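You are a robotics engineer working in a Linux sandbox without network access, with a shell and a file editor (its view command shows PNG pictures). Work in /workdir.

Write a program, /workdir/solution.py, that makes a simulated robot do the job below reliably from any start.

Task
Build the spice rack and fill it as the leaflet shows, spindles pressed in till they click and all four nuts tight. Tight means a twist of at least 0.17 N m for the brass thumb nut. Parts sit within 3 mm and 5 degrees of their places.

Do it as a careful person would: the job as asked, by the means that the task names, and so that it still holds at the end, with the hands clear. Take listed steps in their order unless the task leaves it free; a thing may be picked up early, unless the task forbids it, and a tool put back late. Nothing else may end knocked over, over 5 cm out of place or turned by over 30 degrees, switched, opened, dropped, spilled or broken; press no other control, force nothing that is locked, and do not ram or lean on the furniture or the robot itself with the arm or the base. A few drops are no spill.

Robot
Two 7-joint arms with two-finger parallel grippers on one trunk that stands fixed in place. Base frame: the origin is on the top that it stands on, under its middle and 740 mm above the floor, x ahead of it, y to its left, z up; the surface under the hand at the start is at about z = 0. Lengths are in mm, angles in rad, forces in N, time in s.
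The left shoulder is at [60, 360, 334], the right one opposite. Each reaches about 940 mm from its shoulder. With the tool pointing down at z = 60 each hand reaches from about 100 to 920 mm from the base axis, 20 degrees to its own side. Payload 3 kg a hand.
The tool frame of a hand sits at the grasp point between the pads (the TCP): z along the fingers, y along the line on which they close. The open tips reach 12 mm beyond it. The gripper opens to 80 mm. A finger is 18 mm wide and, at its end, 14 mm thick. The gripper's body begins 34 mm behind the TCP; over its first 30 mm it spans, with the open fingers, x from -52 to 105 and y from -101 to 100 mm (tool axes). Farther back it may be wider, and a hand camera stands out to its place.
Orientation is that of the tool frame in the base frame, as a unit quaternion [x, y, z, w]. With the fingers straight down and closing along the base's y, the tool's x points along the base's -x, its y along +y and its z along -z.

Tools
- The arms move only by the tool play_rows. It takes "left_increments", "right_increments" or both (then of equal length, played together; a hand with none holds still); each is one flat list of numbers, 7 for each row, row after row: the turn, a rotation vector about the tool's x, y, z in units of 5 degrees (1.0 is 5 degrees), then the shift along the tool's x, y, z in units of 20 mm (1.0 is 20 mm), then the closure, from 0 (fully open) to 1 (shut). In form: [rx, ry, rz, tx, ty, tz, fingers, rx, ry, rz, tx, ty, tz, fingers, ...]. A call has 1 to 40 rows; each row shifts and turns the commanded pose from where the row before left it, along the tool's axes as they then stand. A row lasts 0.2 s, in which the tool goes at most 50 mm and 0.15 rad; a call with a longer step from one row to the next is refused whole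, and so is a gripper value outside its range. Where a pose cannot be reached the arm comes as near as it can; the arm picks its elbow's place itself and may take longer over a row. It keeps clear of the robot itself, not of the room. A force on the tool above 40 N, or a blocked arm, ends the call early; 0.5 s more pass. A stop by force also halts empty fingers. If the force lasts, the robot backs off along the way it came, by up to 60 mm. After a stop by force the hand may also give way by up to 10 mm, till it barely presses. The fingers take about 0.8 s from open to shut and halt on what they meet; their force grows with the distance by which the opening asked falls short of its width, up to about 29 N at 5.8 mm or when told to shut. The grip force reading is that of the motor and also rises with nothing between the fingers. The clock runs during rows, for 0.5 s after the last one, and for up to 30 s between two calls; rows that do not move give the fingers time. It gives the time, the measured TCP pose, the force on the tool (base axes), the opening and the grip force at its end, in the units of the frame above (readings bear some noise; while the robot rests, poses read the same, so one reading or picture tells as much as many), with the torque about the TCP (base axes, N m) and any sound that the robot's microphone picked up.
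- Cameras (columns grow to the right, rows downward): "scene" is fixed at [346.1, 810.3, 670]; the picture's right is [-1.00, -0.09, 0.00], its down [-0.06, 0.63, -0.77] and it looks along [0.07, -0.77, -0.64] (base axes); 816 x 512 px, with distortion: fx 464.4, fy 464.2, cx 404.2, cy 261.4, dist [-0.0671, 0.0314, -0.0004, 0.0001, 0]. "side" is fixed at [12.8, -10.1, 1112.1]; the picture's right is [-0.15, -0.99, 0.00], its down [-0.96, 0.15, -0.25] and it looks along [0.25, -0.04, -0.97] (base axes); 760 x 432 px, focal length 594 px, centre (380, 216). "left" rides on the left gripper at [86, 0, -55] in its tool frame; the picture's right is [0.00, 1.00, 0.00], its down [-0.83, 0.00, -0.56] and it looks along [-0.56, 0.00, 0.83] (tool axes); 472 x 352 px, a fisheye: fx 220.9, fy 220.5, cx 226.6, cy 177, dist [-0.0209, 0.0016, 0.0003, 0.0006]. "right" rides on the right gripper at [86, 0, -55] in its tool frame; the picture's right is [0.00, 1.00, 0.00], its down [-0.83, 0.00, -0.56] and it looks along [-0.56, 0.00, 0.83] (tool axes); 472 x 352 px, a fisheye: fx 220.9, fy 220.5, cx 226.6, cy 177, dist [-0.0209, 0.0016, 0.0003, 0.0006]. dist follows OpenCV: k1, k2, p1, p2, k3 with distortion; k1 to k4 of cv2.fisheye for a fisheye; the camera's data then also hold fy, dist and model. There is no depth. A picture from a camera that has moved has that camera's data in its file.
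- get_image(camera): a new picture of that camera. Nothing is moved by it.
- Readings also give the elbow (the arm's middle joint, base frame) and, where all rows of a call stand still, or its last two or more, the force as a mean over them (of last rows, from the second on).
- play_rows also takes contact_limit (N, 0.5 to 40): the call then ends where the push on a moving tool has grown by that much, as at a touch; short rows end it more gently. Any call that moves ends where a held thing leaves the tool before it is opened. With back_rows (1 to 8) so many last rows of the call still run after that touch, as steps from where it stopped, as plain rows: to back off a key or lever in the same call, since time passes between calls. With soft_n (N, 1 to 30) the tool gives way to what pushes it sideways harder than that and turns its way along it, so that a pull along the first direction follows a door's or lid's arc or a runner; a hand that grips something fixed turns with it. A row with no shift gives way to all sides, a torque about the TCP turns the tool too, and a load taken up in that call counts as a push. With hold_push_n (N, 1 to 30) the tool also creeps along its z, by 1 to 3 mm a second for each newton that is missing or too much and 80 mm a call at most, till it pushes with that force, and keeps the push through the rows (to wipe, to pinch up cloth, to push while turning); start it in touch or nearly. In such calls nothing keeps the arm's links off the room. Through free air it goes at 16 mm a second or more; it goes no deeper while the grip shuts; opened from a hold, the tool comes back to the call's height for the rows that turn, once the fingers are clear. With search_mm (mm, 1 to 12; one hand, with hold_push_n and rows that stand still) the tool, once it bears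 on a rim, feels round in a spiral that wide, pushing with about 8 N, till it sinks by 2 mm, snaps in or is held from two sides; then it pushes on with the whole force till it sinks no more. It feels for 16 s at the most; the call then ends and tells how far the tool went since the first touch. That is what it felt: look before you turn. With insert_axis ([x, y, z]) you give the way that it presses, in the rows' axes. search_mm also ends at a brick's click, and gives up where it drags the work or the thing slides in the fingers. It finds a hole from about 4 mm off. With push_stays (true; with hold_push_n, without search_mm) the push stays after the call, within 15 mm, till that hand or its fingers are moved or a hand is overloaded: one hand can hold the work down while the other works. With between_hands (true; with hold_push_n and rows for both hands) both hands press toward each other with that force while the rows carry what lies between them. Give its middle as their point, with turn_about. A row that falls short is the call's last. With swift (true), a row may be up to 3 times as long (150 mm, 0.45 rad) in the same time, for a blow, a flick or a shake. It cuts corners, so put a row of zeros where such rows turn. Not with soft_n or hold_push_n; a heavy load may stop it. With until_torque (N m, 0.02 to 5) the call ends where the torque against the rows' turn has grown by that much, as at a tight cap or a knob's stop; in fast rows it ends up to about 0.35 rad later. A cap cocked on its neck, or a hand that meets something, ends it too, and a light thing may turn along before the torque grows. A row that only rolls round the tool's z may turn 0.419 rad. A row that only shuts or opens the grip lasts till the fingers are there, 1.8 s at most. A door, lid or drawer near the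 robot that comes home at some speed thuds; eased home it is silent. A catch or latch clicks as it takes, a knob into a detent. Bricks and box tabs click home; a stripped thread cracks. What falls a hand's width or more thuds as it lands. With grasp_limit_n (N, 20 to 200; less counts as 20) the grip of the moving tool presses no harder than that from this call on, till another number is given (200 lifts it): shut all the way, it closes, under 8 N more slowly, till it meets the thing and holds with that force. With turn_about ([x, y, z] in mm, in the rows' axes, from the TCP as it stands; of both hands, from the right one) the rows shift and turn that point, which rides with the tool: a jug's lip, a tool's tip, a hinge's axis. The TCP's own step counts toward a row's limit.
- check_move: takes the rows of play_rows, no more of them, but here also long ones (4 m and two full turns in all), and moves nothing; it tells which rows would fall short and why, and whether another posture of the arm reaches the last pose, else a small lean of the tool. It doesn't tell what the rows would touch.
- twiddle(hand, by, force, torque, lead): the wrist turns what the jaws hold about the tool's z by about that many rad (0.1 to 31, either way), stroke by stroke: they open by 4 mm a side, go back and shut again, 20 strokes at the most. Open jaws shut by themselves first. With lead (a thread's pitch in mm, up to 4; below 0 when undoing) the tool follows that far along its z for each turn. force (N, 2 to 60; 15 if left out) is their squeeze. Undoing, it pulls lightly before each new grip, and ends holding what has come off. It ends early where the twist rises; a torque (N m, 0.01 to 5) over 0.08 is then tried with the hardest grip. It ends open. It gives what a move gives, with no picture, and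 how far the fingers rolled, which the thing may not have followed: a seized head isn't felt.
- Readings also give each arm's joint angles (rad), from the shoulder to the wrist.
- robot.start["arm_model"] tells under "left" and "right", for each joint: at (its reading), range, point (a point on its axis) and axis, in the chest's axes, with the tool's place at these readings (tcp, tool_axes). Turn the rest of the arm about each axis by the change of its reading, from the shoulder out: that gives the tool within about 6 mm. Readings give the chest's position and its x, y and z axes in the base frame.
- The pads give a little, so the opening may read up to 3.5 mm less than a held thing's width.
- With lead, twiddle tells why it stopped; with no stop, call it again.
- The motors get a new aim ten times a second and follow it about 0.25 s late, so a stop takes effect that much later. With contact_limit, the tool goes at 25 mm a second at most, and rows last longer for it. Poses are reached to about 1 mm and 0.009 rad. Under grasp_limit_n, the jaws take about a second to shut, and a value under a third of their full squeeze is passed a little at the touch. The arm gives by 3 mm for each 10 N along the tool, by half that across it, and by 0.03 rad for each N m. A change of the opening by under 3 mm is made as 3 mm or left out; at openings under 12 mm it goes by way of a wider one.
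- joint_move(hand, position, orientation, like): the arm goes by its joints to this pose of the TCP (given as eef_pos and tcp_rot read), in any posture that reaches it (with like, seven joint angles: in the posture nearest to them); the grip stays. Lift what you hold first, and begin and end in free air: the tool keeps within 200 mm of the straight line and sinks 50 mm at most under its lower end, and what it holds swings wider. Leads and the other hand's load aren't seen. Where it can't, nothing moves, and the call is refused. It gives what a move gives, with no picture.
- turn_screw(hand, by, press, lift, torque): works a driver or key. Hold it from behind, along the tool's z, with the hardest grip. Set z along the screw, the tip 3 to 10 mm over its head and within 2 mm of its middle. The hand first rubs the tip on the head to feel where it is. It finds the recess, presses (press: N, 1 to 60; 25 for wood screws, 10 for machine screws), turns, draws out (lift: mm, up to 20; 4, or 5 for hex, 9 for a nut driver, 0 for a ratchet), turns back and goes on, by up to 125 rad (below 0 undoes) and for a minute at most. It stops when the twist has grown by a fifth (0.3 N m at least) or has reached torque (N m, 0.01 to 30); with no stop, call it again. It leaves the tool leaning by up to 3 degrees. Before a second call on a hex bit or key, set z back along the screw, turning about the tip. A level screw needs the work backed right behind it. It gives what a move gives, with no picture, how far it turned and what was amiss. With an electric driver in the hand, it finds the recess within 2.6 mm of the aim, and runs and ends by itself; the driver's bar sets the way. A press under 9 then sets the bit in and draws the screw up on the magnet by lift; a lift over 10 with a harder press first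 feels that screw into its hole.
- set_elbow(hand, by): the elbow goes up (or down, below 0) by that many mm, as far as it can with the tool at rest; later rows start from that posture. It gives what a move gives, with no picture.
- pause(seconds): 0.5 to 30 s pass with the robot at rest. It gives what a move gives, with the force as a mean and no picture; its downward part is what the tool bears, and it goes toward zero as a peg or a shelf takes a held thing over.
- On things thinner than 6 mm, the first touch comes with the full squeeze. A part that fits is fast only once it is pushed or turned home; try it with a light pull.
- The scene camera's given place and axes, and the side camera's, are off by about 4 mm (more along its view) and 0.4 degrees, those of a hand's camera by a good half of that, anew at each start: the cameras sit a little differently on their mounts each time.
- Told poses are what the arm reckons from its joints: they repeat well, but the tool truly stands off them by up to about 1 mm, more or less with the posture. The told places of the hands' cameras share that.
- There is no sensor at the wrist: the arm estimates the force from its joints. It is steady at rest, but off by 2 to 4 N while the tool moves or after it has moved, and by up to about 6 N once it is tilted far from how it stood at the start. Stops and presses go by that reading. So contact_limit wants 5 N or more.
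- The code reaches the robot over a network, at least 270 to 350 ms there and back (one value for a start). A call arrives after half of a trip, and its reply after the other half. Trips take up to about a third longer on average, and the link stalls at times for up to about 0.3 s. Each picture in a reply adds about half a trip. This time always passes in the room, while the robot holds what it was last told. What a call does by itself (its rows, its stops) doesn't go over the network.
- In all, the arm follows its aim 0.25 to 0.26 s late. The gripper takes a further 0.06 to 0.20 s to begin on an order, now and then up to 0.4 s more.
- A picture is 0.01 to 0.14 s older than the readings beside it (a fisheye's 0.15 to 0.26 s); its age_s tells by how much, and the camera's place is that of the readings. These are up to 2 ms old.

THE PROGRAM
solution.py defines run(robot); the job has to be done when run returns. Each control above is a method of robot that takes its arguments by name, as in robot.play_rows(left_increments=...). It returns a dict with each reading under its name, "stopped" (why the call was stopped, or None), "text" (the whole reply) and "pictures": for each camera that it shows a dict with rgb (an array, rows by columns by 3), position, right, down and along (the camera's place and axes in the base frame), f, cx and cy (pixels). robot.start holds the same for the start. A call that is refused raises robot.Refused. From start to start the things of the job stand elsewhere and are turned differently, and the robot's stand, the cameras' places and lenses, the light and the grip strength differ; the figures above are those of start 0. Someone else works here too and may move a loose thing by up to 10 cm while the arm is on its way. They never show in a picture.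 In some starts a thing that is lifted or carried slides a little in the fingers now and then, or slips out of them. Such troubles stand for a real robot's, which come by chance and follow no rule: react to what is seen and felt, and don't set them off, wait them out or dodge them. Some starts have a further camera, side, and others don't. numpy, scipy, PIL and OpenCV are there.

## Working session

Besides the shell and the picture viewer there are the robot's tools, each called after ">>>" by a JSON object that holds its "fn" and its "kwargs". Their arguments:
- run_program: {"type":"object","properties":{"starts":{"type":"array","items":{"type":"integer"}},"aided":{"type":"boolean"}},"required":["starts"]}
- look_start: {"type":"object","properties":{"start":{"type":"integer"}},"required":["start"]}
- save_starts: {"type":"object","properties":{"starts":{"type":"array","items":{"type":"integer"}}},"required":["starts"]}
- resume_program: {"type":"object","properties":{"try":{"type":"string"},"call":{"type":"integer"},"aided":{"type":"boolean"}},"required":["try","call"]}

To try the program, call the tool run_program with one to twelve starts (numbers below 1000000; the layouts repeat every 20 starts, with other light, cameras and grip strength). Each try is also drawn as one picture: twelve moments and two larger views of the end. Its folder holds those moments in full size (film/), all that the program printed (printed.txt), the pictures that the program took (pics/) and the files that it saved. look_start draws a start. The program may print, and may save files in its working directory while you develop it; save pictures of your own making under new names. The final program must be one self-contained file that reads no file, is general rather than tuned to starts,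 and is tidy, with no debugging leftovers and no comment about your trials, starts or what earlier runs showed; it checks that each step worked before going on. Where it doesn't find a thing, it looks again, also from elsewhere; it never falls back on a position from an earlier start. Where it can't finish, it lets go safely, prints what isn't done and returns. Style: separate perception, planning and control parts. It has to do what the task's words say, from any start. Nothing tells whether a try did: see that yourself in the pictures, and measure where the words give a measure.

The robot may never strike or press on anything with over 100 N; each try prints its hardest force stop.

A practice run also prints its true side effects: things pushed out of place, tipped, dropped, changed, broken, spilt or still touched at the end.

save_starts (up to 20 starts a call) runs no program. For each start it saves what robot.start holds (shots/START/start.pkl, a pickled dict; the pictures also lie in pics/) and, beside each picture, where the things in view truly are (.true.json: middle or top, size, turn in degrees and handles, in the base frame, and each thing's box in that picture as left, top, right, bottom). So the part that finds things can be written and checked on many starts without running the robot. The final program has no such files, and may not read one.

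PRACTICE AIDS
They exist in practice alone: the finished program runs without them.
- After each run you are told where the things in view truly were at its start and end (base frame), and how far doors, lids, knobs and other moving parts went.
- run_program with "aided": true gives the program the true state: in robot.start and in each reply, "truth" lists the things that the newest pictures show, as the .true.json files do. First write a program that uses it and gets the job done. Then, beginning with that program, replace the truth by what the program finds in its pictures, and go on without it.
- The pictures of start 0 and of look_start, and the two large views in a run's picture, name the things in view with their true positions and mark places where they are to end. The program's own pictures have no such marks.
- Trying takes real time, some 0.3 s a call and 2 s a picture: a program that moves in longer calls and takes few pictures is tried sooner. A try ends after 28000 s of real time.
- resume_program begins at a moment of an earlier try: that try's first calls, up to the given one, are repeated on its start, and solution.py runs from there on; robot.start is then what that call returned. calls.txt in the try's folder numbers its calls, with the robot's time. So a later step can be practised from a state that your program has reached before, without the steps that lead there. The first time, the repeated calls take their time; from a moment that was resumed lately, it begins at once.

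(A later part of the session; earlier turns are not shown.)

```bash
cd /workdir && cat src/a_geometry.py src/b_parts.py
```

```text
"""Builds the spice rack of the leaflet and fills it.

The file has five parts: geometry and the shapes of the parts, perception, planning, control, and the
job itself. Lengths are in mm, angles in rad, poses are 4 x 4 matrices in the robot's base frame.
"""
import itertools
from contextlib import contextmanager, suppress

import cv2
import numpy as np
from scipy.sparse.csgraph import dijkstra
from scipy.spatial.transform import Rotation

LEVEL = 0


def note(text, level=1):
    if level <= LEVEL:
        print(text)


# ======================================================================================================
# Geometry
# ======================================================================================================

def pose(position=(0, 0, 0), rotation=None):
    result = np.eye(4)
    result[:3, 3] = position
    if rotation is not None:
        result[:3, :3] = rotation
    return result


def shift(x=0.0, y=0.0, z=0.0):
    return pose((x, y, z))


def turn(x=0.0, y=0.0, z=0.0):
    return pose(rotation=Rotation.from_rotvec((x, y, z)).as_matrix())


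def on_table(x, y, yaw=0.0, z=0.0):
    return shift(x, y, z) @ turn(z=yaw)


def inverse(frame):
    return pose(-frame[:3, :3].T @ frame[:3, 3], frame[:3, :3].T)


def carry(frame, points):
    """Points of a frame, given in its parent frame."""
    return np.asarray(points, float) @ frame[:3, :3].T + frame[:3, 3]


def yaw_of(frame):
    return np.arctan2(frame[1, 0], frame[0, 0])


def tilt_of(frame):
    return np.arccos(np.clip(frame[2, 2], -1, 1))


def rotation_vector(matrix):
    return Rotation.from_matrix(matrix).as_rotvec()


def apart(first, second):
    """Distance and angle between two poses."""
    step = inverse(first) @ second
    return np.linalg.norm(step[:3, 3]), np.linalg.norm(rotation_vector(step[:3, :3]))


def unit(vectors):
    return vectors / (np.linalg.norm(vectors, axis=-1, keepdims=True) + 1e-12)


class Solid:
    """A box, or a cylinder about its z, with the pose of its middle and its half sizes."""

    def __init__(self, frame, half, is_round=False, colour=None):
        self.frame, self.half, self.is_round, self.colour = frame, np.asarray(half, float), is_round, colour

    def moved(self, frame):
        return Solid(frame @ self.frame, self.half, self.is_round, self.colour)

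    def grown(self, margin):
        return Solid(self.frame, self.half + margin, self.is_round, self.colour)

    @property
    def extent(self):
        """Half sizes along the axes of the parent frame."""
        return np.abs(self.frame[:3, :3]) @ self.half

    def local(self, points):
        return (points - self.frame[:3, 3]) @ self.frame[:3, :3]

    def distance(self, points):
        """Signed distance of points from the surface."""
        p = np.abs(self.local(points))
        if self.is_round:
            a, b = np.hypot(p[..., 0], p[..., 1]) - self.half[0], p[..., 2] - self.half[2]
            return np.hypot(np.maximum(a, 0), np.maximum(b, 0)) + np.minimum(np.maximum(a, b), 0)
        p -= self.half
        deepest = np.maximum(np.maximum(p[..., 0], p[..., 1]), p[..., 2])
        np.maximum(p, 0, out=p)
        return np.sqrt(np.einsum('...i,...i', p, p)) + np.minimum(deepest, 0)

    def hit(self, eye, rays):
        """How far each ray from the eye goes till it meets the solid; infinite if it misses."""
        o, d = self.local(eye), rays @ self.frame[:3, :3]
        d = np.where(np.abs(d) < 1e-9, 1e-9, d)
        low, high = (-self.half - o) / d, (self.half - o) / d
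        enter, leave = np.minimum(low, high).max(-1), np.maximum(low, high).min(-1)
        if self.is_round:
            a, b = (d[..., :2] ** 2).sum(-1), d[..., :2] @ o[:2]
            square = b * b - a * (o[:2] @ o[:2] - self.half[0] ** 2)
            root = np.sqrt(np.maximum(square, 0))
            enter = np.where(square > 0, np.maximum(enter, (-b - root) / a), np.inf)
            leave = np.minimum(leave, (-b + root) / a)
        return np.where((enter < leave) & (enter > 0), enter, np.inf)

    def spheres(self, largest=12.0):
        """Spheres (x, y, z, radius) that fill the solid."""
        radius = self.half[0] if self.is_round else min(self.half.min(), largest)
        reach = np.maximum(self.half - radius, 0)
        grid = [np.linspace(-r, r, int(np.ceil(r / max(radius, 7.0) * 1.2)) + 1) for r in reach]
        centres = carry(self.frame, np.stack(np.meshgrid(*grid), -1).reshape(-1, 3))
        return np.column_stack([centres, np.full(len(centres), radius + 1.5)])


def box(x, y, z, colour=None):
    """A box from three ranges; a single number stands for a size about zero."""
    spans = np.array([(-s / 2, s / 2) if np.isscalar(s) else s for s in (x, y, z)], float)
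    return Solid(pose(spans.mean(1)), (spans[:, 1] - spans[:, 0]) / 2, False, colour)


def cylinder(radius, z, colour=None, x=0.0, y=0.0):
    return Solid(shift(x, y, (z[0] + z[1]) / 2), (radius, radius, (z[1] - z[0]) / 2), True, colour)


# ======================================================================================================
# The parts: each frame has its origin under the part's middle, x along the part and z up
# ======================================================================================================

COLOURS = ('red', 'yellow', 'green', 'black')
SHELF_TOP = 18.0
STUD_X, STUD_Y, STUD_TOP = 127.0, 38.0, 89.0
NUT_HEIGHT = 14.0
SPINDLE_X = (-56.0, 0.0, 56.0)
POCKET_X = (-84.0, -28.0, 28.0, 84.0)
SHEET = shift(z=6) @ turn(x=np.radians(60))
DIAGRAM_DISCS = carry(SHEET, [(u, 44, 0) for u in (44.6, 81.8, 119.0, 156.2)])


def jar_shape(colour):
    return [cylinder(22, (76, 92), colour), cylinder(22, (0, 76))]


SHAPES = {
    'shelf': [box(276, 96, (0, SHELF_TOP), 'warm')]
    + [cylinder(2.6, (SHELF_TOP, STUD_TOP), None, x, y) for x in (-STUD_X, STUD_X) for y in (-STUD_Y, STUD_Y)],
    'holder': [box(150, (-21, 69), (0, 16), 'warm'), box(120, 27, (16, 38))],
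    'leaflet': [box((9, 193), (12, 77), (0, 0.2), 'warm').moved(SHEET)],
    'back board': [box(226, 9, (0, 60), 'warm')],
    'spindle': [cylinder(6.5, (10, 60), 'warm'), cylinder(3.4, (0, 10), 'warm'), cylinder(2.6, (60, 68), 'warm')],
    'end board': [box(96, 22, (0, 50), 'warm')],
    'grooved rail': [box(276, 20, (0, 10), 'warm')],
    'bored rail': [box(276, 20, (0, 10), 'warm')],
    'nut': [cylinder(10.5, (0, NUT_HEIGHT), 'warm'), cylinder(7, (NUT_HEIGHT, 17), 'warm')],
    **{f'{colour} jar': jar_shape(colour) for colour in COLOURS},
}
EASEL = [box(424, (-3, 299), (-30, 1)).moved(SHEET), box(424, (60, 215), (0, 100))]
JARS, BOARDS = [f'{colour} jar' for colour in COLOURS], ['back board', 'end board']
STRIPES = {jar: [cylinder(22.2, (z, z + 4), colour) for z in (23.5, 51.5)] for jar, colour in zip(JARS, COLOURS)}


def toppled(kind, **angles):
    """The pose of a part that is turned over, with its middle above the origin and its lowest point at z = 0."""
    solids = [solid.moved(turn(**angles)) for solid in SHAPES[kind]]
    corners = np.array([solid.frame[:3, 3] + side * solid.extent for solid in solids for side in (1, -1)])
    low, high = corners.min(0), corners.max(0)
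    return shift(*-(low + high)[:2] / 2, -low[2]) @ turn(**angles)


UPRIGHT, ON_END, FLAT, UPSIDE_DOWN = range(4)
STANCES = {kind: [np.eye(4)] for kind in SHAPES}
for jar in JARS:
    STANCES[jar].append(toppled(jar, y=np.pi / 2))
for lying in ('spindle', 'nut'):
    STANCES[lying] += [toppled(lying, y=np.pi / 2), toppled(lying, y=-np.pi / 2)]
STANCES['nut'].append(toppled('nut', x=np.pi))
NUT_ON_ITS_RIM = toppled('nut', y=np.pi / 2 + 0.35)
for board in BOARDS:
    STANCES[board] += [toppled(board, y=np.pi / 2), toppled(board, x=np.pi / 2)]


def is_upright(frame):
    return tilt_of(frame) < 0.5


class Thing:
    """A part, the holder or the leaflet, and its place: on the table, or in the frame of what supports it.

    A thing counts as `fallen` as long as it may be in another stance than the believed one.
    """

    def __init__(self, kind, place=None, support=None):
        self.kind, self.place, self.support = kind, place, support
        self.missing, self.fallen, self.fitted, self.seat = place is None, False, False, None

    @property
    def frame(self):
        return self.place if self.support is None else self.support.frame @ self.place

    @property
    def root(self):
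        return self.support or self

    @property
    def shape(self):
        return SHAPES[self.kind]

    @property
    def bulk(self):
        return max(self.shape, key=lambda solid: solid.half.prod())

    @property
    def stance(self):
        """Which of its kind's stances the thing is in."""
        return int(np.argmax([stance[2, :3] @ self.frame[2, :3] for stance in STANCES[self.kind]]))

    @property
    def bearing(self):
        """The pose that its stance gives it on its footing."""
        return STANCES[self.kind][self.stance]

    @property
    def footing(self):
        """The upright frame on the table to which its stance refers."""
        frame = self.frame @ inverse(self.bearing)
        return on_table(*frame[:2, 3], yaw_of(frame))

    def solids(self):
        return [solid.moved(self.frame) for solid in (EASEL if self.kind == 'leaflet' else self.shape)]


def hand_solids(opening):
    """The parts of the hand that its own camera sees, in the tool frame."""
    solids = [box(40, 202, (-70, -34))]
    for side in (-1, 1):
        for inner, outer, z, width in ((-1.5, 14, (-14, 12), 19), (6, 21, (-26, -12), 21), (3, 27, (-36, -22), 22)):
            solids.append(box(width, sorted((side * (opening / 2 + inner), side * (opening / 2 + outer))), z))
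    return solids
```

```bash
cd /workdir && cat src/c0_cameras.py src/c1_fit.py
```

```text
# ======================================================================================================
# Perception: cameras
# ======================================================================================================

FAR = 5000.0


def camera_pose(picture):
    axes = np.column_stack([picture['right'], picture['down'], picture['along']])
    return pose(picture['position'], Rotation.from_matrix(axes).as_matrix())


class Lens:
    """A hand camera: its optics, its told seat on the tool, and the error found in that seat."""

    def __init__(self, picture, tool):
        self.focal = np.array([picture['f'], picture.get('fy', picture['f'])], float)
        self.centre = np.array([picture['cx'], picture['cy']], float)
        self.bend = np.array(picture.get('dist', np.zeros(4)), float)[:4]
        self.seats = [inverse(tool) @ camera_pose(picture)]
        self.error, self.is_calibrated = np.eye(4), False
        height, width = picture['rgb'].shape[:2]
        self.size = np.array([width, height])
        grid = np.stack(np.meshgrid(np.arange(0, width, 2), np.arange(0, height, 2)), -1) + 0.5
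        self.grid_rays = self.rays(grid)
        self.lit = self.grid_rays[..., 2] > np.cos(1.03)

    @property
    def seat(self):
        mean = np.mean(self.seats, 0)
        return pose(mean[:3, 3], Rotation.from_matrix(mean[:3, :3]).as_matrix())

    def spread(self, angle):
        square = angle * angle
        k = self.bend
        return 1 + square * (k[0] + square * (k[1] + square * (k[2] + square * k[3])))

    def pixels(self, points):
        radius = np.hypot(points[..., 0], points[..., 1]) + 1e-9
        angle = np.minimum(np.arctan2(radius, points[..., 2]), 1.6)
        return self.centre + self.focal * points[..., :2] * (angle * self.spread(angle) / radius)[..., None]

    def rays(self, pixels):
        flat = (pixels - self.centre) / self.focal
        angle = radius = np.linalg.norm(flat, axis=-1, keepdims=True)
        for _ in range(4):
            angle = radius / self.spread(angle)
        return np.concatenate([unit(flat) * np.sin(angle), np.cos(angle)], -1)


def ramp(values, low, high):
    return np.clip((values - low) / (high - low), 0, 1)


def sample(image, pixels):
    flat = pixels.reshape(-1, pixels.shape[-2], 2).astype(np.float32)
    return cv2.remap(image, flat, None, cv2.INTER_LINEAR).reshape(pixels.shape[:-1])


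def nearest_hit(eye, rays, solids):
    """How far each ray goes till it meets one of the solids."""
    depth = np.full(rays.shape[:-1], np.inf)
    for solid in solids:
        towards = solid.frame[:3, 3] - eye
        distance, radius = np.linalg.norm(towards), np.linalg.norm(solid.half)
        near = rays @ towards > (np.sqrt(distance ** 2 - radius ** 2) if distance > radius else -np.inf)
        if near.any():
            depth[near] = np.minimum(depth[near], solid.hit(eye, rays[near]))
    return depth


class View:
    """One picture of a hand camera, with colours taken relative to the table's.

    `limbs` are the spheres (x, y, z, radius) that the arms filled when it was taken, and `load` is the
    shape of what the hand held, in the tool frame.
    """

    def __init__(self, picture, lens, tool, opening, limbs, load=()):
        self.lens, self.opening, self.limbs, self.load = lens, opening, limbs, load
        self.told = camera_pose(picture)
        lens.seats.append(inverse(tool) @ self.told)
        self.tool = self.told @ inverse(lens.seat)
        self.rgb = picture['rgb']
        self.table_colour = self._table_colour()

    @property
    def frame(self):
        return self.told @ self.lens.error

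    @property
    def eye(self):
        return self.frame[:3, 3]

    def hand(self, margin=2.0, loaded=True):
        solids = hand_solids(self.opening) + list(self.load if loaded else ())
        return [solid.grown(margin).moved(self.tool) for solid in solids]

    def pixels(self, points, frame=None):
        frame = self.frame if frame is None else frame
        return self.lens.pixels((points - frame[:3, 3]) @ frame[:3, :3])

    def shows(self, points, border=3):
        pixels = self.pixels(points)
        within = ((pixels > border) & (pixels < self.lens.size - 1 - border)).all(-1)
        return within & (unit(points - self.eye) @ self.frame[:3, 2] > np.cos(1.04 - border / self.lens.focal[0]))

    def sees(self, points, solids):
        """Which points are in the picture with none of the solids, and no part of the hand, before them."""
        ranges = np.linalg.norm(points - self.eye, axis=-1)
        return self.shows(points) & (nearest_hit(self.eye, unit(points - self.eye), solids + self.hand()) > ranges - 2)

    def depth(self, solids, spheres=()):
        """Distance to the solids and spheres for every second pixel."""
        depth = nearest_hit(self.eye, self.lens.grid_rays @ self.frame[:3, :3].T, solids)
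        for sphere in spheres:
            towards = (sphere[:3] - self.eye) @ self.frame[:3, :3]
            edge = np.sqrt(max(towards @ towards - sphere[3] ** 2, 1.0))
            depth[(self.lens.grid_rays @ towards > edge) & (depth > edge)] = edge
        return depth

    def sight(self, solids, spheres=()):
        """How far each pixel sees before it comes near the solids or spheres."""
        depth = np.where(self.lens.lit, np.minimum(self.depth(solids, spheres), FAR), 0).astype(np.float32)
        depth = cv2.erode(depth, np.ones((3, 3), np.uint8), borderValue=0)
        return cv2.resize(depth, tuple(self.lens.size.tolist()), interpolation=cv2.INTER_NEAREST)

    def _table_colour(self):
        rays = self.lens.grid_rays @ self.frame[:3, :3].T
        ground = self.eye + rays * (self.eye[2] / np.maximum(-rays[..., 2:], 0.05))
        colours = cv2.resize(self.rgb, rays.shape[1::-1], interpolation=cv2.INTER_AREA).astype(float) + 1
        plain = (self.lens.lit & np.isinf(self.depth(self.hand(4.0))) & (colours.min(-1) > 45)
                 & (colours.max(-1) < 1.7 * colours.min(-1)))
        on_top = plain & (ground[..., 0] > -50) & (ground[..., 0] < 650) & (np.abs(ground[..., 1]) < 520)
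        chosen = colours[on_top if on_top.sum() > 1500 else plain if plain.any() else self.lens.lit]
        return np.median(chosen / chosen[:, 1:2], 0) * np.percentile(chosen[:, 1], 60)

    def relative(self, blur=0.6):
        return cv2.GaussianBlur((self.rgb / self.table_colour).astype(np.float32), (0, 0), blur) + 0.03

    def contrast(self, colour):
        """A picture that is about 0 on the table and about 1 on things of the colour."""
        red, green, blue = cv2.split(self.relative())
        if colour == 'green':
            return (green - red) / (green + red) / 0.38
        if colour == 'black':
            return (0.95 - np.maximum(red, green)) / 0.62
        return (red - blue) / (0.45 if colour == 'warm' else 0.7)

    def likeness(self, colour):
        """How surely each pixel is of the colour, from 0 to 1; 'warm' is wood, brass, red or yellow."""
        red, green, blue = cv2.split(self.relative())
        warmth, redness = np.log(red / blue), np.log(red / green)
        dark = ramp(0.56 - np.maximum(red, green) + np.clip(-warmth, 0, 0.2), 0, 0.14)
        if colour == 'table':
            return ramp(0.3 - np.abs(warmth), 0, 0.14) * ramp(0.16 - np.abs(redness), 0, 0.08) * (1 - dark)
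        if colour == 'warm':
            return cv2.morphologyEx(ramp(warmth, 0.25, 0.55) * ramp(redness, 0.0, 0.08), cv2.MORPH_CLOSE, np.ones((3, 3)))
        if colour == 'red':
            return ramp(redness, 0.35, 0.6) * ramp(redness - 0.65 * warmth, 0, 0.15)
        if colour == 'yellow':
            return ramp(warmth, 0.5, 0.85) * ramp(0.3 * warmth - redness, 0, 0.08) * ramp(redness, -0.1, 0)
        if colour == 'green':
            return ramp(-redness, 0.2, 0.38) * ramp(-warmth, -0.2, 0)
        return dark * ramp(0.15 - warmth, 0, 0.15) * ramp(redness, -0.35, -0.2)


# ======================================================================================================
# Perception: fitting the parts' outlines to pictures
# ======================================================================================================

def rim_of(solid, eye, spacing):
    """Points on the outline of a solid as seen from the eye, and the outline's direction at each."""
    o, half = solid.local(eye), solid.half
    points, tangents = [np.zeros((0, 3))], [np.zeros((0, 3))]

    def add_line(middle, axis, reach):
        count = int(np.clip(2 * reach / spacing, 1, 60))
        along = np.eye(3)[axis]
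        points.append(middle + ((np.arange(count) + 0.5) / count * 2 - 1)[:, None] * reach * 0.97 * along)
        tangents.append(np.tile(along, (count, 1)))

    if solid.is_round:
        angles = np.linspace(0, 2 * np.pi, int(np.clip(2 * np.pi * half[0] / spacing, 10, 60)), endpoint=False)
        out = np.column_stack([np.cos(angles), np.sin(angles), 0 * angles])
        for side in (-1, 1):
            edge = (out @ o > half[0]) != (side * o[2] > half[2])
            points.append(out[edge] * half[0] + (0, 0, side * half[2]))
            tangents.append(np.cross((0, 0, 1), out[edge]))
            if np.hypot(o[0], o[1]) > half[0]:
                angle = np.arctan2(o[1], o[0]) + side * np.arccos(half[0] / np.hypot(o[0], o[1]))
                add_line(half[0] * np.array([np.cos(angle), np.sin(angle), 0]), 2, half[2])
    else:
        for axis, first, second in ((0, 1, 2), (1, 2, 0), (2, 0, 1)):
            for a, b in ((1, 1), (1, -1), (-1, 1), (-1, -1)):
                if (a * o[first] > half[first]) != (b * o[second] > half[second]) and half[axis] > 1:
                    add_line(a * half[first] * np.eye(3)[first] + b * half[second] * np.eye(3)[second], axis, half[axis])
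    return carry(solid.frame, np.concatenate(points)), np.concatenate(tangents) @ solid.frame[:3, :3].T


class Edges:
    """Where a picture shows a thing's outline against the table, next to where the model has it."""

    def __init__(self, view, solids, others, reach, images):
        self.view = view
        eye, focal = view.eye, view.lens.focal[0]
        rows = [np.zeros((0, 7))]
        for solid in solids:
            if solid.colour is None:
                continue
            spacing = 2.5 * max(solid.distance(eye[None])[0], 60) / focal
            points, tangents = rim_of(solid, eye, spacing)
            outward = unit(np.cross(tangents, points - eye))
            outward *= np.sign(((points - solid.frame[:3, 3]) * outward).sum(1))[:, None]
            ranges = np.linalg.norm(points - eye, axis=1)
            rays = unit(unit(points - eye) + np.array([-2.5, 0.7, 2, 4])[:, None, None] / focal * outward)
            foreign = nearest_hit(eye, rays, others)
            clear = (view.shows(points, 4) & (foreign[0] > ranges) & np.isinf(foreign[1:]).all(0)
                     & np.isinf(nearest_hit(eye, rays[1:], solids)).all(0))
            if not clear.any():
                continue
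            points, tangents, outward = points[clear], tangents[clear], outward[clear]
            pixels = view.pixels(points)
            along = unit(view.pixels(points + 0.1 * tangents) - pixels)
            normals = view.pixels(points + 0.1 * outward) - pixels
            normals = unit(normals - (normals * along).sum(1, keepdims=True) * along)
            if (view, solid.colour) not in images:
                images[view, solid.colour] = view.contrast(solid.colour)
            offsets, found = self._search(images[view, solid.colour], pixels, normals, reach)
            rows.append(np.column_stack([points, normals, (normals * pixels).sum(1) + offsets, found]))
        rows = np.concatenate(rows)
        self.points, self.normals, self.places, self.found = rows[:, :3], rows[:, 3:5], rows[:, 5], rows[:, 6] > 0

    @staticmethod
    def _search(image, pixels, normals, reach):
        steps = np.arange(-reach - 3, reach + 3.1, 0.5)
        profiles = sample(image, pixels[:, None] + steps[:, None] * normals[:, None])
        inside, outside = (profiles[:, 1:-11] + profiles[:, 3:-9]) / 2, (profiles[:, 9:-3] + profiles[:, 11:-1]) / 2
        fall = profiles[:, 5:-7] - profiles[:, 7:-5]
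        merit = np.minimum(inside, 0.9) - 1.5 * np.abs(outside) + fall - 0.25 * np.abs(steps[6:-6]) / reach
        best, rows = merit.argmax(1), np.arange(len(pixels))
        window = best[:, None] + np.arange(2, 11)
        drops = np.maximum(profiles[rows[:, None], window - 1] - profiles[rows[:, None], window + 1], 0) ** 2
        offsets = (drops * steps[window]).sum(1) / (drops.sum(1) + 1e-9)
        return offsets, (inside - outside)[rows, best] > np.maximum(0.25, np.abs(outside[rows, best]) * 0.8)

    def misses(self, motion, camera):
        pixels = self.view.pixels(carry(motion, self.points), camera)
        return self.places - (self.normals * pixels).sum(1)


def small_motion(values):
    """A pose from three shifts and three turns, the turns in mm at a lever of 100 mm."""
    return pose(values[:3], Rotation.from_rotvec(np.asarray(values[3:]) / 100).as_matrix())


STANDING = (15, 15, 0, 0, 0, 15)
STANDING_ROUND = (15, 15, 0, 0, 0, 0)


class Fit:
    """The pose at which a shape's outline best matches the views.

    `freedom` tells how far each of the six ways of moving (about `pivot`) may be off. With `in_hand` the
    pose is relative to the tool. With `calibrate` the seat of the views' camera is corrected as well.
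    """

    def __init__(self, shape, frame, views, others, freedom, reaches=(8, 4, 2, 2), pivot=None, in_hand=False,
                 calibrate=False):
        self.frame, self.share, self.count = frame, 0.0, 0
        pivot = pose(frame[:3, 3]) if pivot is None else pivot
        limits = np.array([*freedom, *(np.array([3, 3, 3, 0.6, 0.6, 0.6]) * calibrate), 0.4], float)
        free = np.flatnonzero(limits)
        values, images = np.zeros(13), {}
        self.doubt = limits[:6].copy()
        lens, seat = views[0].lens, views[0].lens.error
        bases = [view.tool if in_hand else np.eye(4) for view in views]

        def motion(v):
            return pivot @ small_motion(v[:6]) @ inverse(pivot)

        for reach in reaches:
            undo = inverse(motion(values))
            edges = [Edges(view, [s.moved(base @ self.frame) for s in shape], others + view.hand(loaded=not in_hand),
                           reach, images) for view, base in zip(views, bases)]
            found = np.concatenate([e.found for e in edges])
            self.count = len(found)
            if found.sum() < 6:
                self.share = 0.0
                break

            def misses(v):
                step, error = motion(v) @ undo, seat @ small_motion(v[6:12])
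                return np.concatenate([e.misses(base @ step @ inverse(base), e.view.told @ error if calibrate else None)
                                       for e, base in zip(edges, bases)]) - v[12]

            now = misses(values)
            slopes = np.column_stack([(now - misses(values + 0.1 * np.eye(13)[i])) / 0.1 for i in free])
            change = np.zeros(len(free))
            for scale in (reach / 2, reach / 3, reach / 4, reach / 4):
                weights = found / (1 + ((now - slopes @ change) / scale) ** 2) ** 2
                normal = (slopes.T * weights) @ slopes + np.diag(limits[free] ** -2.0)
                change = np.linalg.solve(normal, (slopes.T * weights) @ now - values[free] / limits[free] ** 2)
            values[free] += change
            self.frame = motion(values) @ frame
            if calibrate:
                lens.error = seat @ small_motion(values[6:12])
            self.share = float(np.mean(found & (np.abs(now - slopes @ change) < 1.2)))
            spread = np.zeros(13)
            spread[free] = np.sqrt(np.diag(np.linalg.inv(normal)))
            self.doubt = spread[:6]
        self.values = values
```

```bash
cd /workdir && cat src/c2_search.py
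```

```text
# ======================================================================================================
# Perception: searching the table
# ======================================================================================================

CELL = 4.0
WHOLE_TABLE = ((-90, 690), (-780, 780))


class Search:
    """Maps of where some views show things standing on the table, with what is known already left out.

    A spot lies under a thing only if the whole column over it has the thing's colour, so that even a
    single view gives a footprint.
    """

    def __init__(self, views, fixed, area=WHOLE_TABLE):
        self.views = views
        self.grid = np.stack(np.meshgrid(*(np.arange(*span, CELL) for span in area)), -1)
        self.sight = {view: view.sight(view.hand(4.0) + fixed, view.limbs) for view in views}
        self.unexplained = {view: np.ones_like(self.sight[view], bool) for view in views}
        self.rays, self.images = {}, {}

    def leave_out(self, solids):
        for view in self.views:
            sight = view.sight(solids)
            self.sight[view] = np.minimum(self.sight[view], sight)
            self.unexplained[view] &= sight == FAR

    def _slice(self, view, z, colour):
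        """For the grid at a height: whether the view can tell, the colour's likeness and the table's."""
        if (view, z) not in self.rays:
            points = np.dstack([self.grid, np.full(self.grid.shape[:2], z)])
            pixels = np.clip(np.round(view.pixels(points)), 0, view.lens.size - 1)
            self.rays[view, z] = ((pixels[..., 1] * view.lens.size[0] + pixels[..., 0]).astype(np.int32),
                                  np.linalg.norm(points - view.eye, axis=-1).astype(np.int16))
        for name in (colour, 'table'):
            if (view, name) not in self.images:
                self.images[view, name] = view.likeness(name)
        pixels, distances = self.rays[view, z]
        seen = self.sight[view].take(pixels) > distances
        if colour == 'warm':
            seen &= self.unexplained[view].take(pixels)
        return seen, self.images[view, colour].take(pixels), seen * self.images[view, 'table'].take(pixels)

    def footprints(self, colour, low, high):
        """Near 1 where the colour fills the heights from low to high, near -1 on bare table."""
        heights = sorted({round(z) for z in np.linspace(low, high, 2 + int((high - low) / 25))})
        total, weight = 0.0, 0.03
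        for view in self.views:
            seen, like, bare = zip(*(self._slice(view, z, colour) for z in heights))
            seen, like, bare = np.min(seen, 0), np.min(like, 0), np.max(bare, 0)
            nearness = np.float32(300) / self.rays[view, heights[0]][1]
            nearness *= nearness * nearness
            total = total + nearness * (seen * like - bare)
            weight = weight + nearness * np.maximum(seen, bare)
        return (total / weight).astype(np.float32)

    def peaks(self, scores, count, spacing):
        """The indices of the highest scores that lie at least the spacing apart."""
        scores, found = scores.copy(), []
        for _ in range(count):
            found.append(np.unravel_index(scores.argmax(), scores.shape))
            scores[np.linalg.norm(self.grid - self.grid[found[-1]], axis=-1) < spacing] = -np.inf
        return found

    def candidates(self, shape, count, widest_yaw, before=None):
        """The likeliest poses of a shape on the table, each with a score up to 1; last comes the pose that it had before."""
        bulk = [solid for solid in shape if solid.extent[0] * solid.extent[1] > 70] or shape[:1]
        solids = [solid for solid in bulk if solid.colour]
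        spans = [s.frame[2, 3] + (s.half[0] * np.array([0.2, 0.6]) if s.is_round and not is_upright(s.frame)
                                  else (s.extent[2] - 2) * np.array([-1, 1])) for s in solids]
        maps = [self.footprints(solid.colour, *span) for solid, span in zip(solids, spans)]
        ground = self.footprints(solids[0].colour, 2, np.max(spans))
        reach = max(np.linalg.norm(solid.frame[:2, 3]) + np.linalg.norm(solid.extent[:2]) for solid in bulk)
        steps = CELL * np.arange(-int(reach / CELL) - 5, int(reach / CELL) + 6)
        spots = np.stack([*np.meshgrid(steps, steps), np.zeros((len(steps),) * 2)], -1)
        turns = 0 if all(s.is_round and is_upright(s.frame) for s in solids) else int(widest_yaw * (reach + 13) / 7)
        yaws = (0 if before is None else yaw_of(before)) + np.arange(-turns, max(turns, 1)) * widest_yaw / max(turns, 1)

        def mean_over(area, values):
            return cv2.filter2D(values, -1, (area / area.sum()).astype(np.float32), borderType=cv2.BORDER_CONSTANT)

        scores = []
        for yaw in yaws:
            turned = carry(turn(z=-yaw), spots)
            distances = {solid: solid.distance(turned + (0, 0, solid.frame[2, 3])) for solid in bulk}
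            cores = [distances[solid] < -min(4, 0.4 * solid.extent[:2].min()) for solid in solids]
            inside = np.average([mean_over(*pair) for pair in zip(cores, maps)], 0, [core.sum() ** 0.5 for core in cores])
            around = -mean_over(np.abs(np.min(list(distances.values()), 0) - 8) < 5, ground)
            scores.append(np.minimum(inside, (inside + 2 * around) / 3))
        best, which = np.max(scores, 0), np.argmax(scores, 0)
        offers = [(best[i], on_table(*self.grid[i], yaws[which[i]])) for i in self.peaks(best, count, 20)]
        if before is not None:
            offers.append((scores[turns].flat[np.linalg.norm(self.grid - before[:2, 3], axis=-1).argmin()], before))
        return offers

    def _jar_pattern(self, colour, frames):
        """How plainly the views show a lying jar at each of the frames: its lid's colour, and its label's dark edges."""
        angles = np.linspace(-1.2, 1.2, 5)
        normals = np.column_stack([-np.cos(angles), np.sin(angles), 0 * angles])
        lid_edge_label = np.array([(79.5, 88.5), (25.5, 53.5), (31, 48)])
        rings = 22 * normals + np.multiply.outer(lid_edge_label, (0, 0, 1))[:, :, None]
        points = np.einsum('fij,kraj->kfrai', frames[:, :3, :3], rings) + frames[:, None, None, :3, 3]
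        normals = (normals @ frames[:, :3, :3].transpose(0, 2, 1))[:, None]
        total, weight = np.zeros((2, len(frames), 2)), 0.3
        for view in self.views:
            if view.shows(points[0, 0, 0, 2], -30):
                ranges, pixels = np.linalg.norm(view.eye - points, axis=-1), view.pixels(points)
                seen = (sample(self.sight[view], pixels) > ranges) & (((view.eye - points) * normals).sum(-1) > 0.2 * ranges)
                seen = np.array([seen[0], seen[1] & seen[2]]) * (300 / ranges[:2]) ** 3
                edge, label = sample(view.relative()[..., 2].copy(), pixels[1:])
                total += (seen * [sample(view.likeness(colour), pixels[0]), label - edge]).sum(-1)
                weight = weight + seen.sum(-1)
        return (0.7, 0.8) @ (total / weight).mean(-1)

    def lying_jars(self, colour, count):
        """The likeliest footings of a jar that lies, each with a score up to about 1."""
        lids, offers = cv2.blur(self.footprints(colour, 26, 35), (3, 3)), []
        for peak in self.peaks(lids, count, 30):
            lid = on_table(*self.grid[peak])
            for step, yaws in ((4, np.arange(-24, 24) * np.pi / 24), (1.5, np.arange(-4, 5) * 0.025)):
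                near = np.array([lid @ on_table(x * step, y * step, yaw) for x in range(-3, 4) for y in range(-3, 4) for yaw in yaws])
                scores = self._jar_pattern(colour, near @ shift(-38) @ STANCES[f'{colour} jar'][ON_END])
                lid = near[scores.argmax()]
            offers.append((scores.max(), lid @ shift(-38)))
        return sorted(offers, key=lambda offer: -offer[0])

    def diagram(self):
        """A score, the leaflet's pose, and the colours of its row of jar lids from left to right."""
        height, pitch = DIAGRAM_DISCS[0, 2], DIAGRAM_DISCS[1, 0] - DIAGRAM_DISCS[0, 0]
        maps = {colour: cv2.GaussianBlur(self.footprints(colour, height, height), (0, 0), 1.2) for colour in COLOURS}
        best = (-np.inf, None, None)
        for red, green in itertools.product(*(self.peaks(maps[colour], 8, 25) for colour in ('red', 'green'))):
            for order in itertools.permutations(COLOURS):
                step = (self.grid[green] - self.grid[red]) / (order.index('green') - order.index('red'))
                row = self.grid[red] + np.outer(np.arange(4) - order.index('red'), step)
                facing = step[0] * row[0, 1] > step[1] * row[0, 0]
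                if facing and abs(np.linalg.norm(step) - pitch) < 7:
                    cells = (row - self.grid[0, 0]) / CELL
                    score = np.mean([sample(maps[colour], cell[None, None])[0, 0] for colour, cell in zip(order, cells)])
                    if score > best[0]:
                        middle = on_table(*row.mean(0), np.arctan2(step[1], step[0]))
                        best = (score, middle @ shift(*-DIAGRAM_DISCS.mean(0)[:2]), order)
        return best


def darkness(views, frame, spots, plain_spots, others):
    """By how much some spots of a part look darker than others that pair with them, as a logarithm."""
    total, weight = 0.0, 1e-30
    points = carry(frame, [spots, plain_spots])
    for view in views:
        ranges = np.linalg.norm(points[0] - view.eye, axis=-1)
        weights = view.sees(points, others).all(0) * ((view.eye[2] - points[0, :, 2]) / ranges ** 2) ** 4
        values = np.log(sample(view.relative()[..., 0].copy(), view.pixels(points)) + 0.05)
        total, weight = total + weights @ (values[1] - values[0]), weight + weights.sum()
    return total / weight


def explained_area(views, solids, others):
    """How many pixels show wood or brass where a thing's solids would show it, less those that do not."""
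    total, middle = 0.0, np.mean([solid.frame[:3, 3] for solid in solids], 0)
    for view in views:
        reach = int(90 * view.lens.focal[0] / np.linalg.norm(middle - view.eye))
        pixels = np.round(view.pixels(middle)) + np.mgrid[-reach:reach, -reach:reach].reshape(2, -1).T
        rays = view.lens.rays(pixels) @ view.frame[:3, :3].T
        kept = np.isfinite(nearest_hit(view.eye, rays, solids)) & view.shows(view.eye + rays)
        kept[kept] = np.isinf(nearest_hit(view.eye, rays[kept], others + view.hand()))
        columns, rows = pixels[kept].astype(int).T
        total += (2 * view.likeness('warm')[rows, columns] - 1).sum()
    return total


def bare_share(views, solid, others):
    """The share of a solid's top in whose place the views show bare table."""
    spans = np.maximum(solid.half[:2] * (0.7 if solid.is_round else 1) - 4, 0)
    grid = np.meshgrid(*(np.linspace(-span, span, int(span / 6) + 2) for span in spans), solid.half[2] - 3)
    points = carry(solid.frame, np.stack(grid, -1).reshape(-1, 3))
    total, weight = 0.0, 0.2
    for view in views:
        seen = view.sees(points, others) * np.minimum(250 / np.linalg.norm(points - view.eye, axis=1), 1) ** 3
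        if seen.any():
            total += (seen * sample(view.likeness('table'), view.pixels(points)[None])[0]).mean()
            weight += seen.mean()
    return total / weight


def loose_spindle(views, support, others):
    """A score and the pose on a support at which the views most plainly show a spindle, standing or lying.

    Wood on wood shows as a band that is lighter or warmer than both of its flanks. A band that recurs at
    the pitch of the pockets counts as the support's own.
    """
    slab, pitch = support.shape[0], 20
    step = (POCKET_X[1] - POCKET_X[0]) / pitch
    spots = np.stack(np.meshgrid(*(np.arange(-half, half, step) for half in slab.half[:2]), slab.half[2]), -1) + slab.frame[:3, 3]
    frames = [np.eye(4)] + [turn(z=yaw) @ STANCES['spindle'][ON_END] for yaw in np.arange(24) * np.pi / 24]
    total, weight = np.zeros((2, len(frames), *spots.shape[:2]))
    for view in views:
        red, _, blue = cv2.split(np.log(view.relative()))
        free = (view.sight(view.hand(4.0) + others, view.limbs) == FAR).astype(np.float32)
        for index, frame in enumerate(frames):
            points = carry(support.frame, spots + carry(frame, [(0, 0, z) for z in range(13, 56, 7)]))
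            across, pixels = np.cross(unit(points - view.eye), (support.frame @ frame)[:3, 2]), view.pixels(points)
            band, flanks = pixels + np.multiply.outer([(-3, 3), (-9, 9)], view.pixels(points + unit(across)) - pixels)
            rise = sum(np.maximum(sample(image, band) - sample(image, flanks), 0) for image in (red, red - blue))
            share = sample(free, flanks).min(0) * np.linalg.norm(across, axis=-1)
            total[index] += (share * np.minimum(rise.min(0), 0.4)).sum(-1)
            weight[index] += share.sum(-1)
    scores = total / (weight + 5)
    beside = np.pad(scores[1:], ((0, 0), (0, 0), (pitch, pitch)))
    scores[1:] -= 0.5 * np.maximum(beside[..., :-2 * pitch], beside[..., 2 * pitch:])
    index, row, column = np.unravel_index(scores.argmax(), scores.shape)
    return scores.max(), shift(*spots[row, column, 0]) @ frames[index]


class Bench:
    """What is believed about the things on the table, kept up to date from views."""

    def __init__(self, fixed):
        self.fixed, self.jar_order = fixed, None
        self.leaflet, self.shelf, self.holder = Thing('leaflet'), Thing('shelf'), Thing('holder')
        self.landmarks = [self.leaflet, *(Thing(f'{colour} jar') for colour in COLOURS), self.shelf]
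        self.things = [*self.landmarks, self.holder, Thing('back board', shift(z=16), self.holder),
                       *(Thing('spindle', shift(x, 48, 6), self.holder) for x in (-50, 0, 50)),
                       *map(Thing, ['grooved rail', 'bored rail'] + 2 * ['end board'] + 4 * ['nut'])]

    def of(self, kind):
        return [thing for thing in self.things if thing.kind == kind]

    def missing(self):
        return [thing for thing in self.things if thing.missing]

    def loose(self):
        """The parts that stand on the table by themselves."""
        return [thing for thing in self.things if thing.support is None and not thing.missing
                and thing not in (self.leaflet, self.shelf, self.holder)]

    def solids(self, *without):
        """The solids of all things in known places, but for some things and what they support."""
        return [solid for thing in self.things if not thing.root.missing and thing not in without
                and thing.root not in without for solid in thing.solids()]

    def outline(self, thing, frame):
        """The shape of a thing together with what it supports, and with the marks that tell it when it lies."""
        marks = [] if is_upright(frame) else STRIPES.get(thing.kind, [])
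        return thing.shape + marks + [s.moved(part.place) for part in self.things if part.support is thing for s in part.shape]

    def fit(self, thing, frame, views, reaches=(8, 4, 2, 2), **options):
        freedom = STANDING_ROUND if thing.shape[0].is_round and is_upright(frame) else STANDING
        return Fit(self.outline(thing, frame), frame, views, self.fixed + self.solids(thing), freedom, reaches, **options)

    def refine(self, things, views, least_share=0.5):
        for thing in things:
            fit = self.fit(thing, thing.frame, views, (3, 2))
            if fit.share > least_share and fit.count > 15:
                thing.place = fit.frame

    def calibrate(self, views):
        """Corrects the seat of one hand's camera, and the shelf's place, from views all round the shelf."""
        lens = views[0].lens
        fit = self.fit(self.shelf, self.shelf.frame, views, (10, 6, 3, 2, 2), calibrate=True)
        note(f'calibrated {np.round(fit.values[6:], 1)} {fit.share:.2f}', 2)
        lens.is_calibrated = fit.share > 0.5
        if lens.is_calibrated:
            self.shelf.place = fit.frame
        else:
            lens.error = np.eye(4)

    def bareness(self, thing, views):
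        return bare_share(views, thing.solids()[0], self.fixed + self.solids(thing))

    def take_stock(self, views, wanted):
        """Searches the whole table for those of the wanted things that are missing, or are not in their places."""
        for thing in self.loose():
            thing.missing = thing in wanted and self.bareness(thing, views) > 0.6
        search = Search(views, self.fixed)
        search.leave_out(self.solids())
        for thing in [thing for thing in wanted if thing.missing]:
            thing.fallen = thing.place is not None and len(STANCES[thing.kind]) > 1
            if thing is self.leaflet:
                score, frame, self.jar_order = search.diagram()
                note(f'leaflet {score:.2f} {self.jar_order}', 2)
                if score > 0.45:
                    thing.place, thing.missing = self.fit(thing, frame, views).frame, False
            else:
                self._spot(thing, search, (4, 2, 2))
            if not thing.missing:
                search.leave_out([s for part in self.things if part.root is thing for s in part.solids()])

    def _spot(self, thing, search, reaches):
        """Takes the best of the places and stances that a search offers for a thing, if it is good enough."""
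        before, was, found = None, UPRIGHT, []
        if thing.place is not None:
            before, was = thing.footing, thing.stance
        least_share = 0.3 if all(view.lens.is_calibrated for view in search.views) else 0.05
        widest_yaw = np.pi if thing is self.holder and before is None else np.pi / 2
        for index in range(len(STANCES[thing.kind])) if thing.fallen else [was]:
            stance = STANCES[thing.kind][index]
            if thing.kind in JARS and index != UPRIGHT:
                offers = search.lying_jars(thing.shape[0].colour, 3)
            else:
                offers = search.candidates([s.moved(stance) for s in self.outline(thing, stance)], 3, widest_yaw, before)
            for score, frame in offers:
                if score > max(0.35, offers[0][0] - 0.15) or frame is before and score > 0:
                    fit = self.fit(thing, frame @ stance, search.views, reaches)
                    merit = score + 0.6 * fit.share + 0.15 * (frame is before and index == was)
                    note(f'  spot {thing.kind} {index} {score:.2f} {fit.share:.2f} {np.round(fit.frame[:2, 3])}', 3)
                    if merit > 0.75 and (fit.share > least_share or fit.count < 15 or thing.kind in JARS and index != UPRIGHT):
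                        found.append((merit, fit.frame))
        rivals = [frame for _, frame in found] + ([thing.place] if was != UPRIGHT else [])
        if found:
            thing.place, thing.missing = max(found, key=lambda pair: pair[0])[1], False
        if found and thing.fallen and thing.kind not in JARS:
            middle, others = thing.solids()[0].frame[:3, 3], self.fixed + self.solids(thing)
            rivals = [frame for frame in rivals if np.linalg.norm(thing.shape[0].moved(frame).frame[:3, 3] - middle) < 30]
            areas = [explained_area(search.views, [s.moved(frame) for s in thing.shape], others) for frame in rivals]
            note(f'  areas {[(Thing(thing.kind, f).stance, int(np.degrees(yaw_of(Thing(thing.kind, f).footing))), int(a)) for f, a in zip(rivals, areas)]}', 3)
            thing.place = rivals[np.argmax(areas)]

    def spot_on_supports(self, spindle, views_of):
        """Takes the likeliest place for a missing spindle that the close views of each support offer."""
        best = 0.15
        for support, views in views_of.items():
            others = [solid for thing in self.things if not thing.root.missing for solid in thing.solids()[thing is support:]]
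            score, place = loose_spindle(views, support, self.fixed + others)
            note(f'  loose on {support.kind} {score:.2f} {np.round(place[:3, 3])} {np.round(place[:3, 2], 2)}', 2)
            if score > best:
                best, spindle.place, spindle.support, spindle.missing, spindle.fallen = score, place, support, False, True

    def tell_apart(self, shelf_views, views):
        """Settles on which side of the shelf the groove lies, and which rail is the bored one."""
        side = [(x, STUD_Y, SHELF_TOP) for x in (-100, -84, -28, 28, 84, 100)]
        groove = darkness(shelf_views, self.shelf.frame, side, np.multiply(side, (1, -1, 1)), self.fixed + self.solids(self.shelf))
        if groove < 0:
            self.shelf.place = self.shelf.place @ turn(z=np.pi)
        rails = sorted(self.of('grooved rail') + self.of('bored rail'), key=lambda rail: self.holes(rail, views))
        rails[0].kind, rails[1].kind = 'grooved rail', 'bored rail'
        note(f'groove {groove:.2f} holes {np.round([self.holes(r, views) for r in rails], 2)}', 2)

    def holes(self, rail, views):
        """How plainly a rail shows the three holes of the bored one."""
        spots = [(x, 0, 10) for x in SPINDLE_X]
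        return darkness(views, rail.frame, spots, np.add(spots, (20, 0, 0)), self.fixed + self.solids(rail))

    def examine(self, thing, views):
        """Settles from close by what the look at the whole left open about a part that is to be taken."""
        if thing.kind == 'back board' and thing.support is self.holder:
            fit = Fit(thing.shape, thing.frame, views, self.fixed + self.solids(thing), (6, 0.7, 0, 0, 0, 0.5), pivot=thing.frame)
            note(f'  board {np.round(fit.values[[0, 1, 5]], 1)} {fit.share:.2f}', 3)
            thing.place = inverse(self.holder.frame) @ fit.frame
        elif thing.kind == 'nut' and thing.support is None:
            turned = self.fit(thing, thing.footing @ STANCES['nut'][UPSIDE_DOWN], views).frame
            rim = [(7, 0, 0), (0, 7, 0), (-7, 0, 0), (0, -7, 0)]
            hole = darkness(views, turned, np.multiply(rim, 0.15), rim, self.fixed + self.solids(thing))
            note(f'  hole {hole:.2f}', 3)
            if hole > 0.5:
                thing.place, thing.fallen = turned, False
            elif thing.stance == UPSIDE_DOWN:
                thing.place = thing.footing

    def follow_up(self, views, target, point=None):
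        """Finds the target anew near its place, and checks the things round a point; gives those that are gone."""
        bareness = {target: 1.0} if target else {}
        near = []
        for thing in self.things if point is not None else ():
            if thing.support is None and not thing.missing and thing not in (self.leaflet, target):
                distance = thing.solids()[0].distance(point)
                share = self.bareness(thing, views) if distance < 230 else 0
                if share > 0.25:
                    bareness[thing] = share
                elif distance < 130:
                    near.append(thing)
        for thing in bareness:
            thing.missing = True
        for thing, share in bareness.items():
            reach = 130 + np.linalg.norm(thing.solids()[0].extent[:2])
            search = Search(views, self.fixed, [(middle - reach, middle + reach) for middle in thing.place[:2, 3]])
            search.leave_out(self.solids())
            stance = thing.stance
            self._spot(thing, search, (8, 4, 2, 2))
            thing.fallen &= thing.stance == stance
            thing.missing &= bool(share > 0.6)
        self.refine(near, views, 0.7)
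        return [thing for thing in bareness if thing.missing]

    def place_in_hand(self, thing, views):
        """Where a held part sits in the tool frame, if it has plainly slid down or swung; else None."""
        down = -thing.place[:3, 2]
        pivot = pose(rotation=np.column_stack([np.cross((0, 1, 0), down), (0, 1, 0), down]))
        swings = 0.5 if thing.kind == 'nut' or 'jar' in thing.kind else 10
        others = self.fixed + self.solids()
        still = Fit(thing.shape, thing.place, views, others, np.full(6, 0.02), (2,), pivot, in_hand=True)
        fit = Fit(thing.shape, thing.place, views, others, (0.5, 0.5, 8, 0.5, swings, 0.5), (14, 10, 8, 4, 4, 2, 2), pivot, in_hand=True)
        slid, swung = fit.values[2] - 1.3, fit.values[4] / 100
        note(f'  load z {slid:.1f} pitch {np.degrees(swung):.1f} {still.share:.2f}>{fit.share:.2f} n{fit.count}', 3)
        slid *= slid > (1.8 if 'rail' in thing.kind else 4.2)
        swung *= slid > 0 or abs(swung) > min(3 / thing.shape[0].half[0], 0.13)
        if fit.share > max(0.75, still.share + 0.15) and fit.count > 20 and (slid or swung):
            note('  LOAD MOVED', 2)
            return pivot @ shift(z=slid) @ turn(y=swung) @ inverse(pivot) @ thing.place
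        return None

    def let_fall(self, thing, frame, support, place, seat):
        """A part that fell from the frame is expected at its last place on a support if it hung over that."""
        thing.place, thing.support, thing.seat, thing.fallen = place, support, seat, True
        if support is None or np.linalg.norm(thing.frame[:2, 3] - frame[:2, 3]) > 10:
            thing.place, thing.support, thing.seat = on_table(*frame[:2, 3], yaw_of(frame)), None, None
            thing.missing = True
        self.things.append(thing)

    def not_there(self, thing):
        """The jaws did not get a thing: its stance is then in doubt, or, if it was already, that it is on its support."""
        if thing.support and thing.fallen:
            thing.place, thing.support, thing.seat = on_table(*thing.frame[:2, 3], yaw_of(thing.frame)), None, None
            thing.missing = True
        elif thing.support is not self.shelf:
            thing.fallen = len(STANCES[thing.kind]) > 1
```

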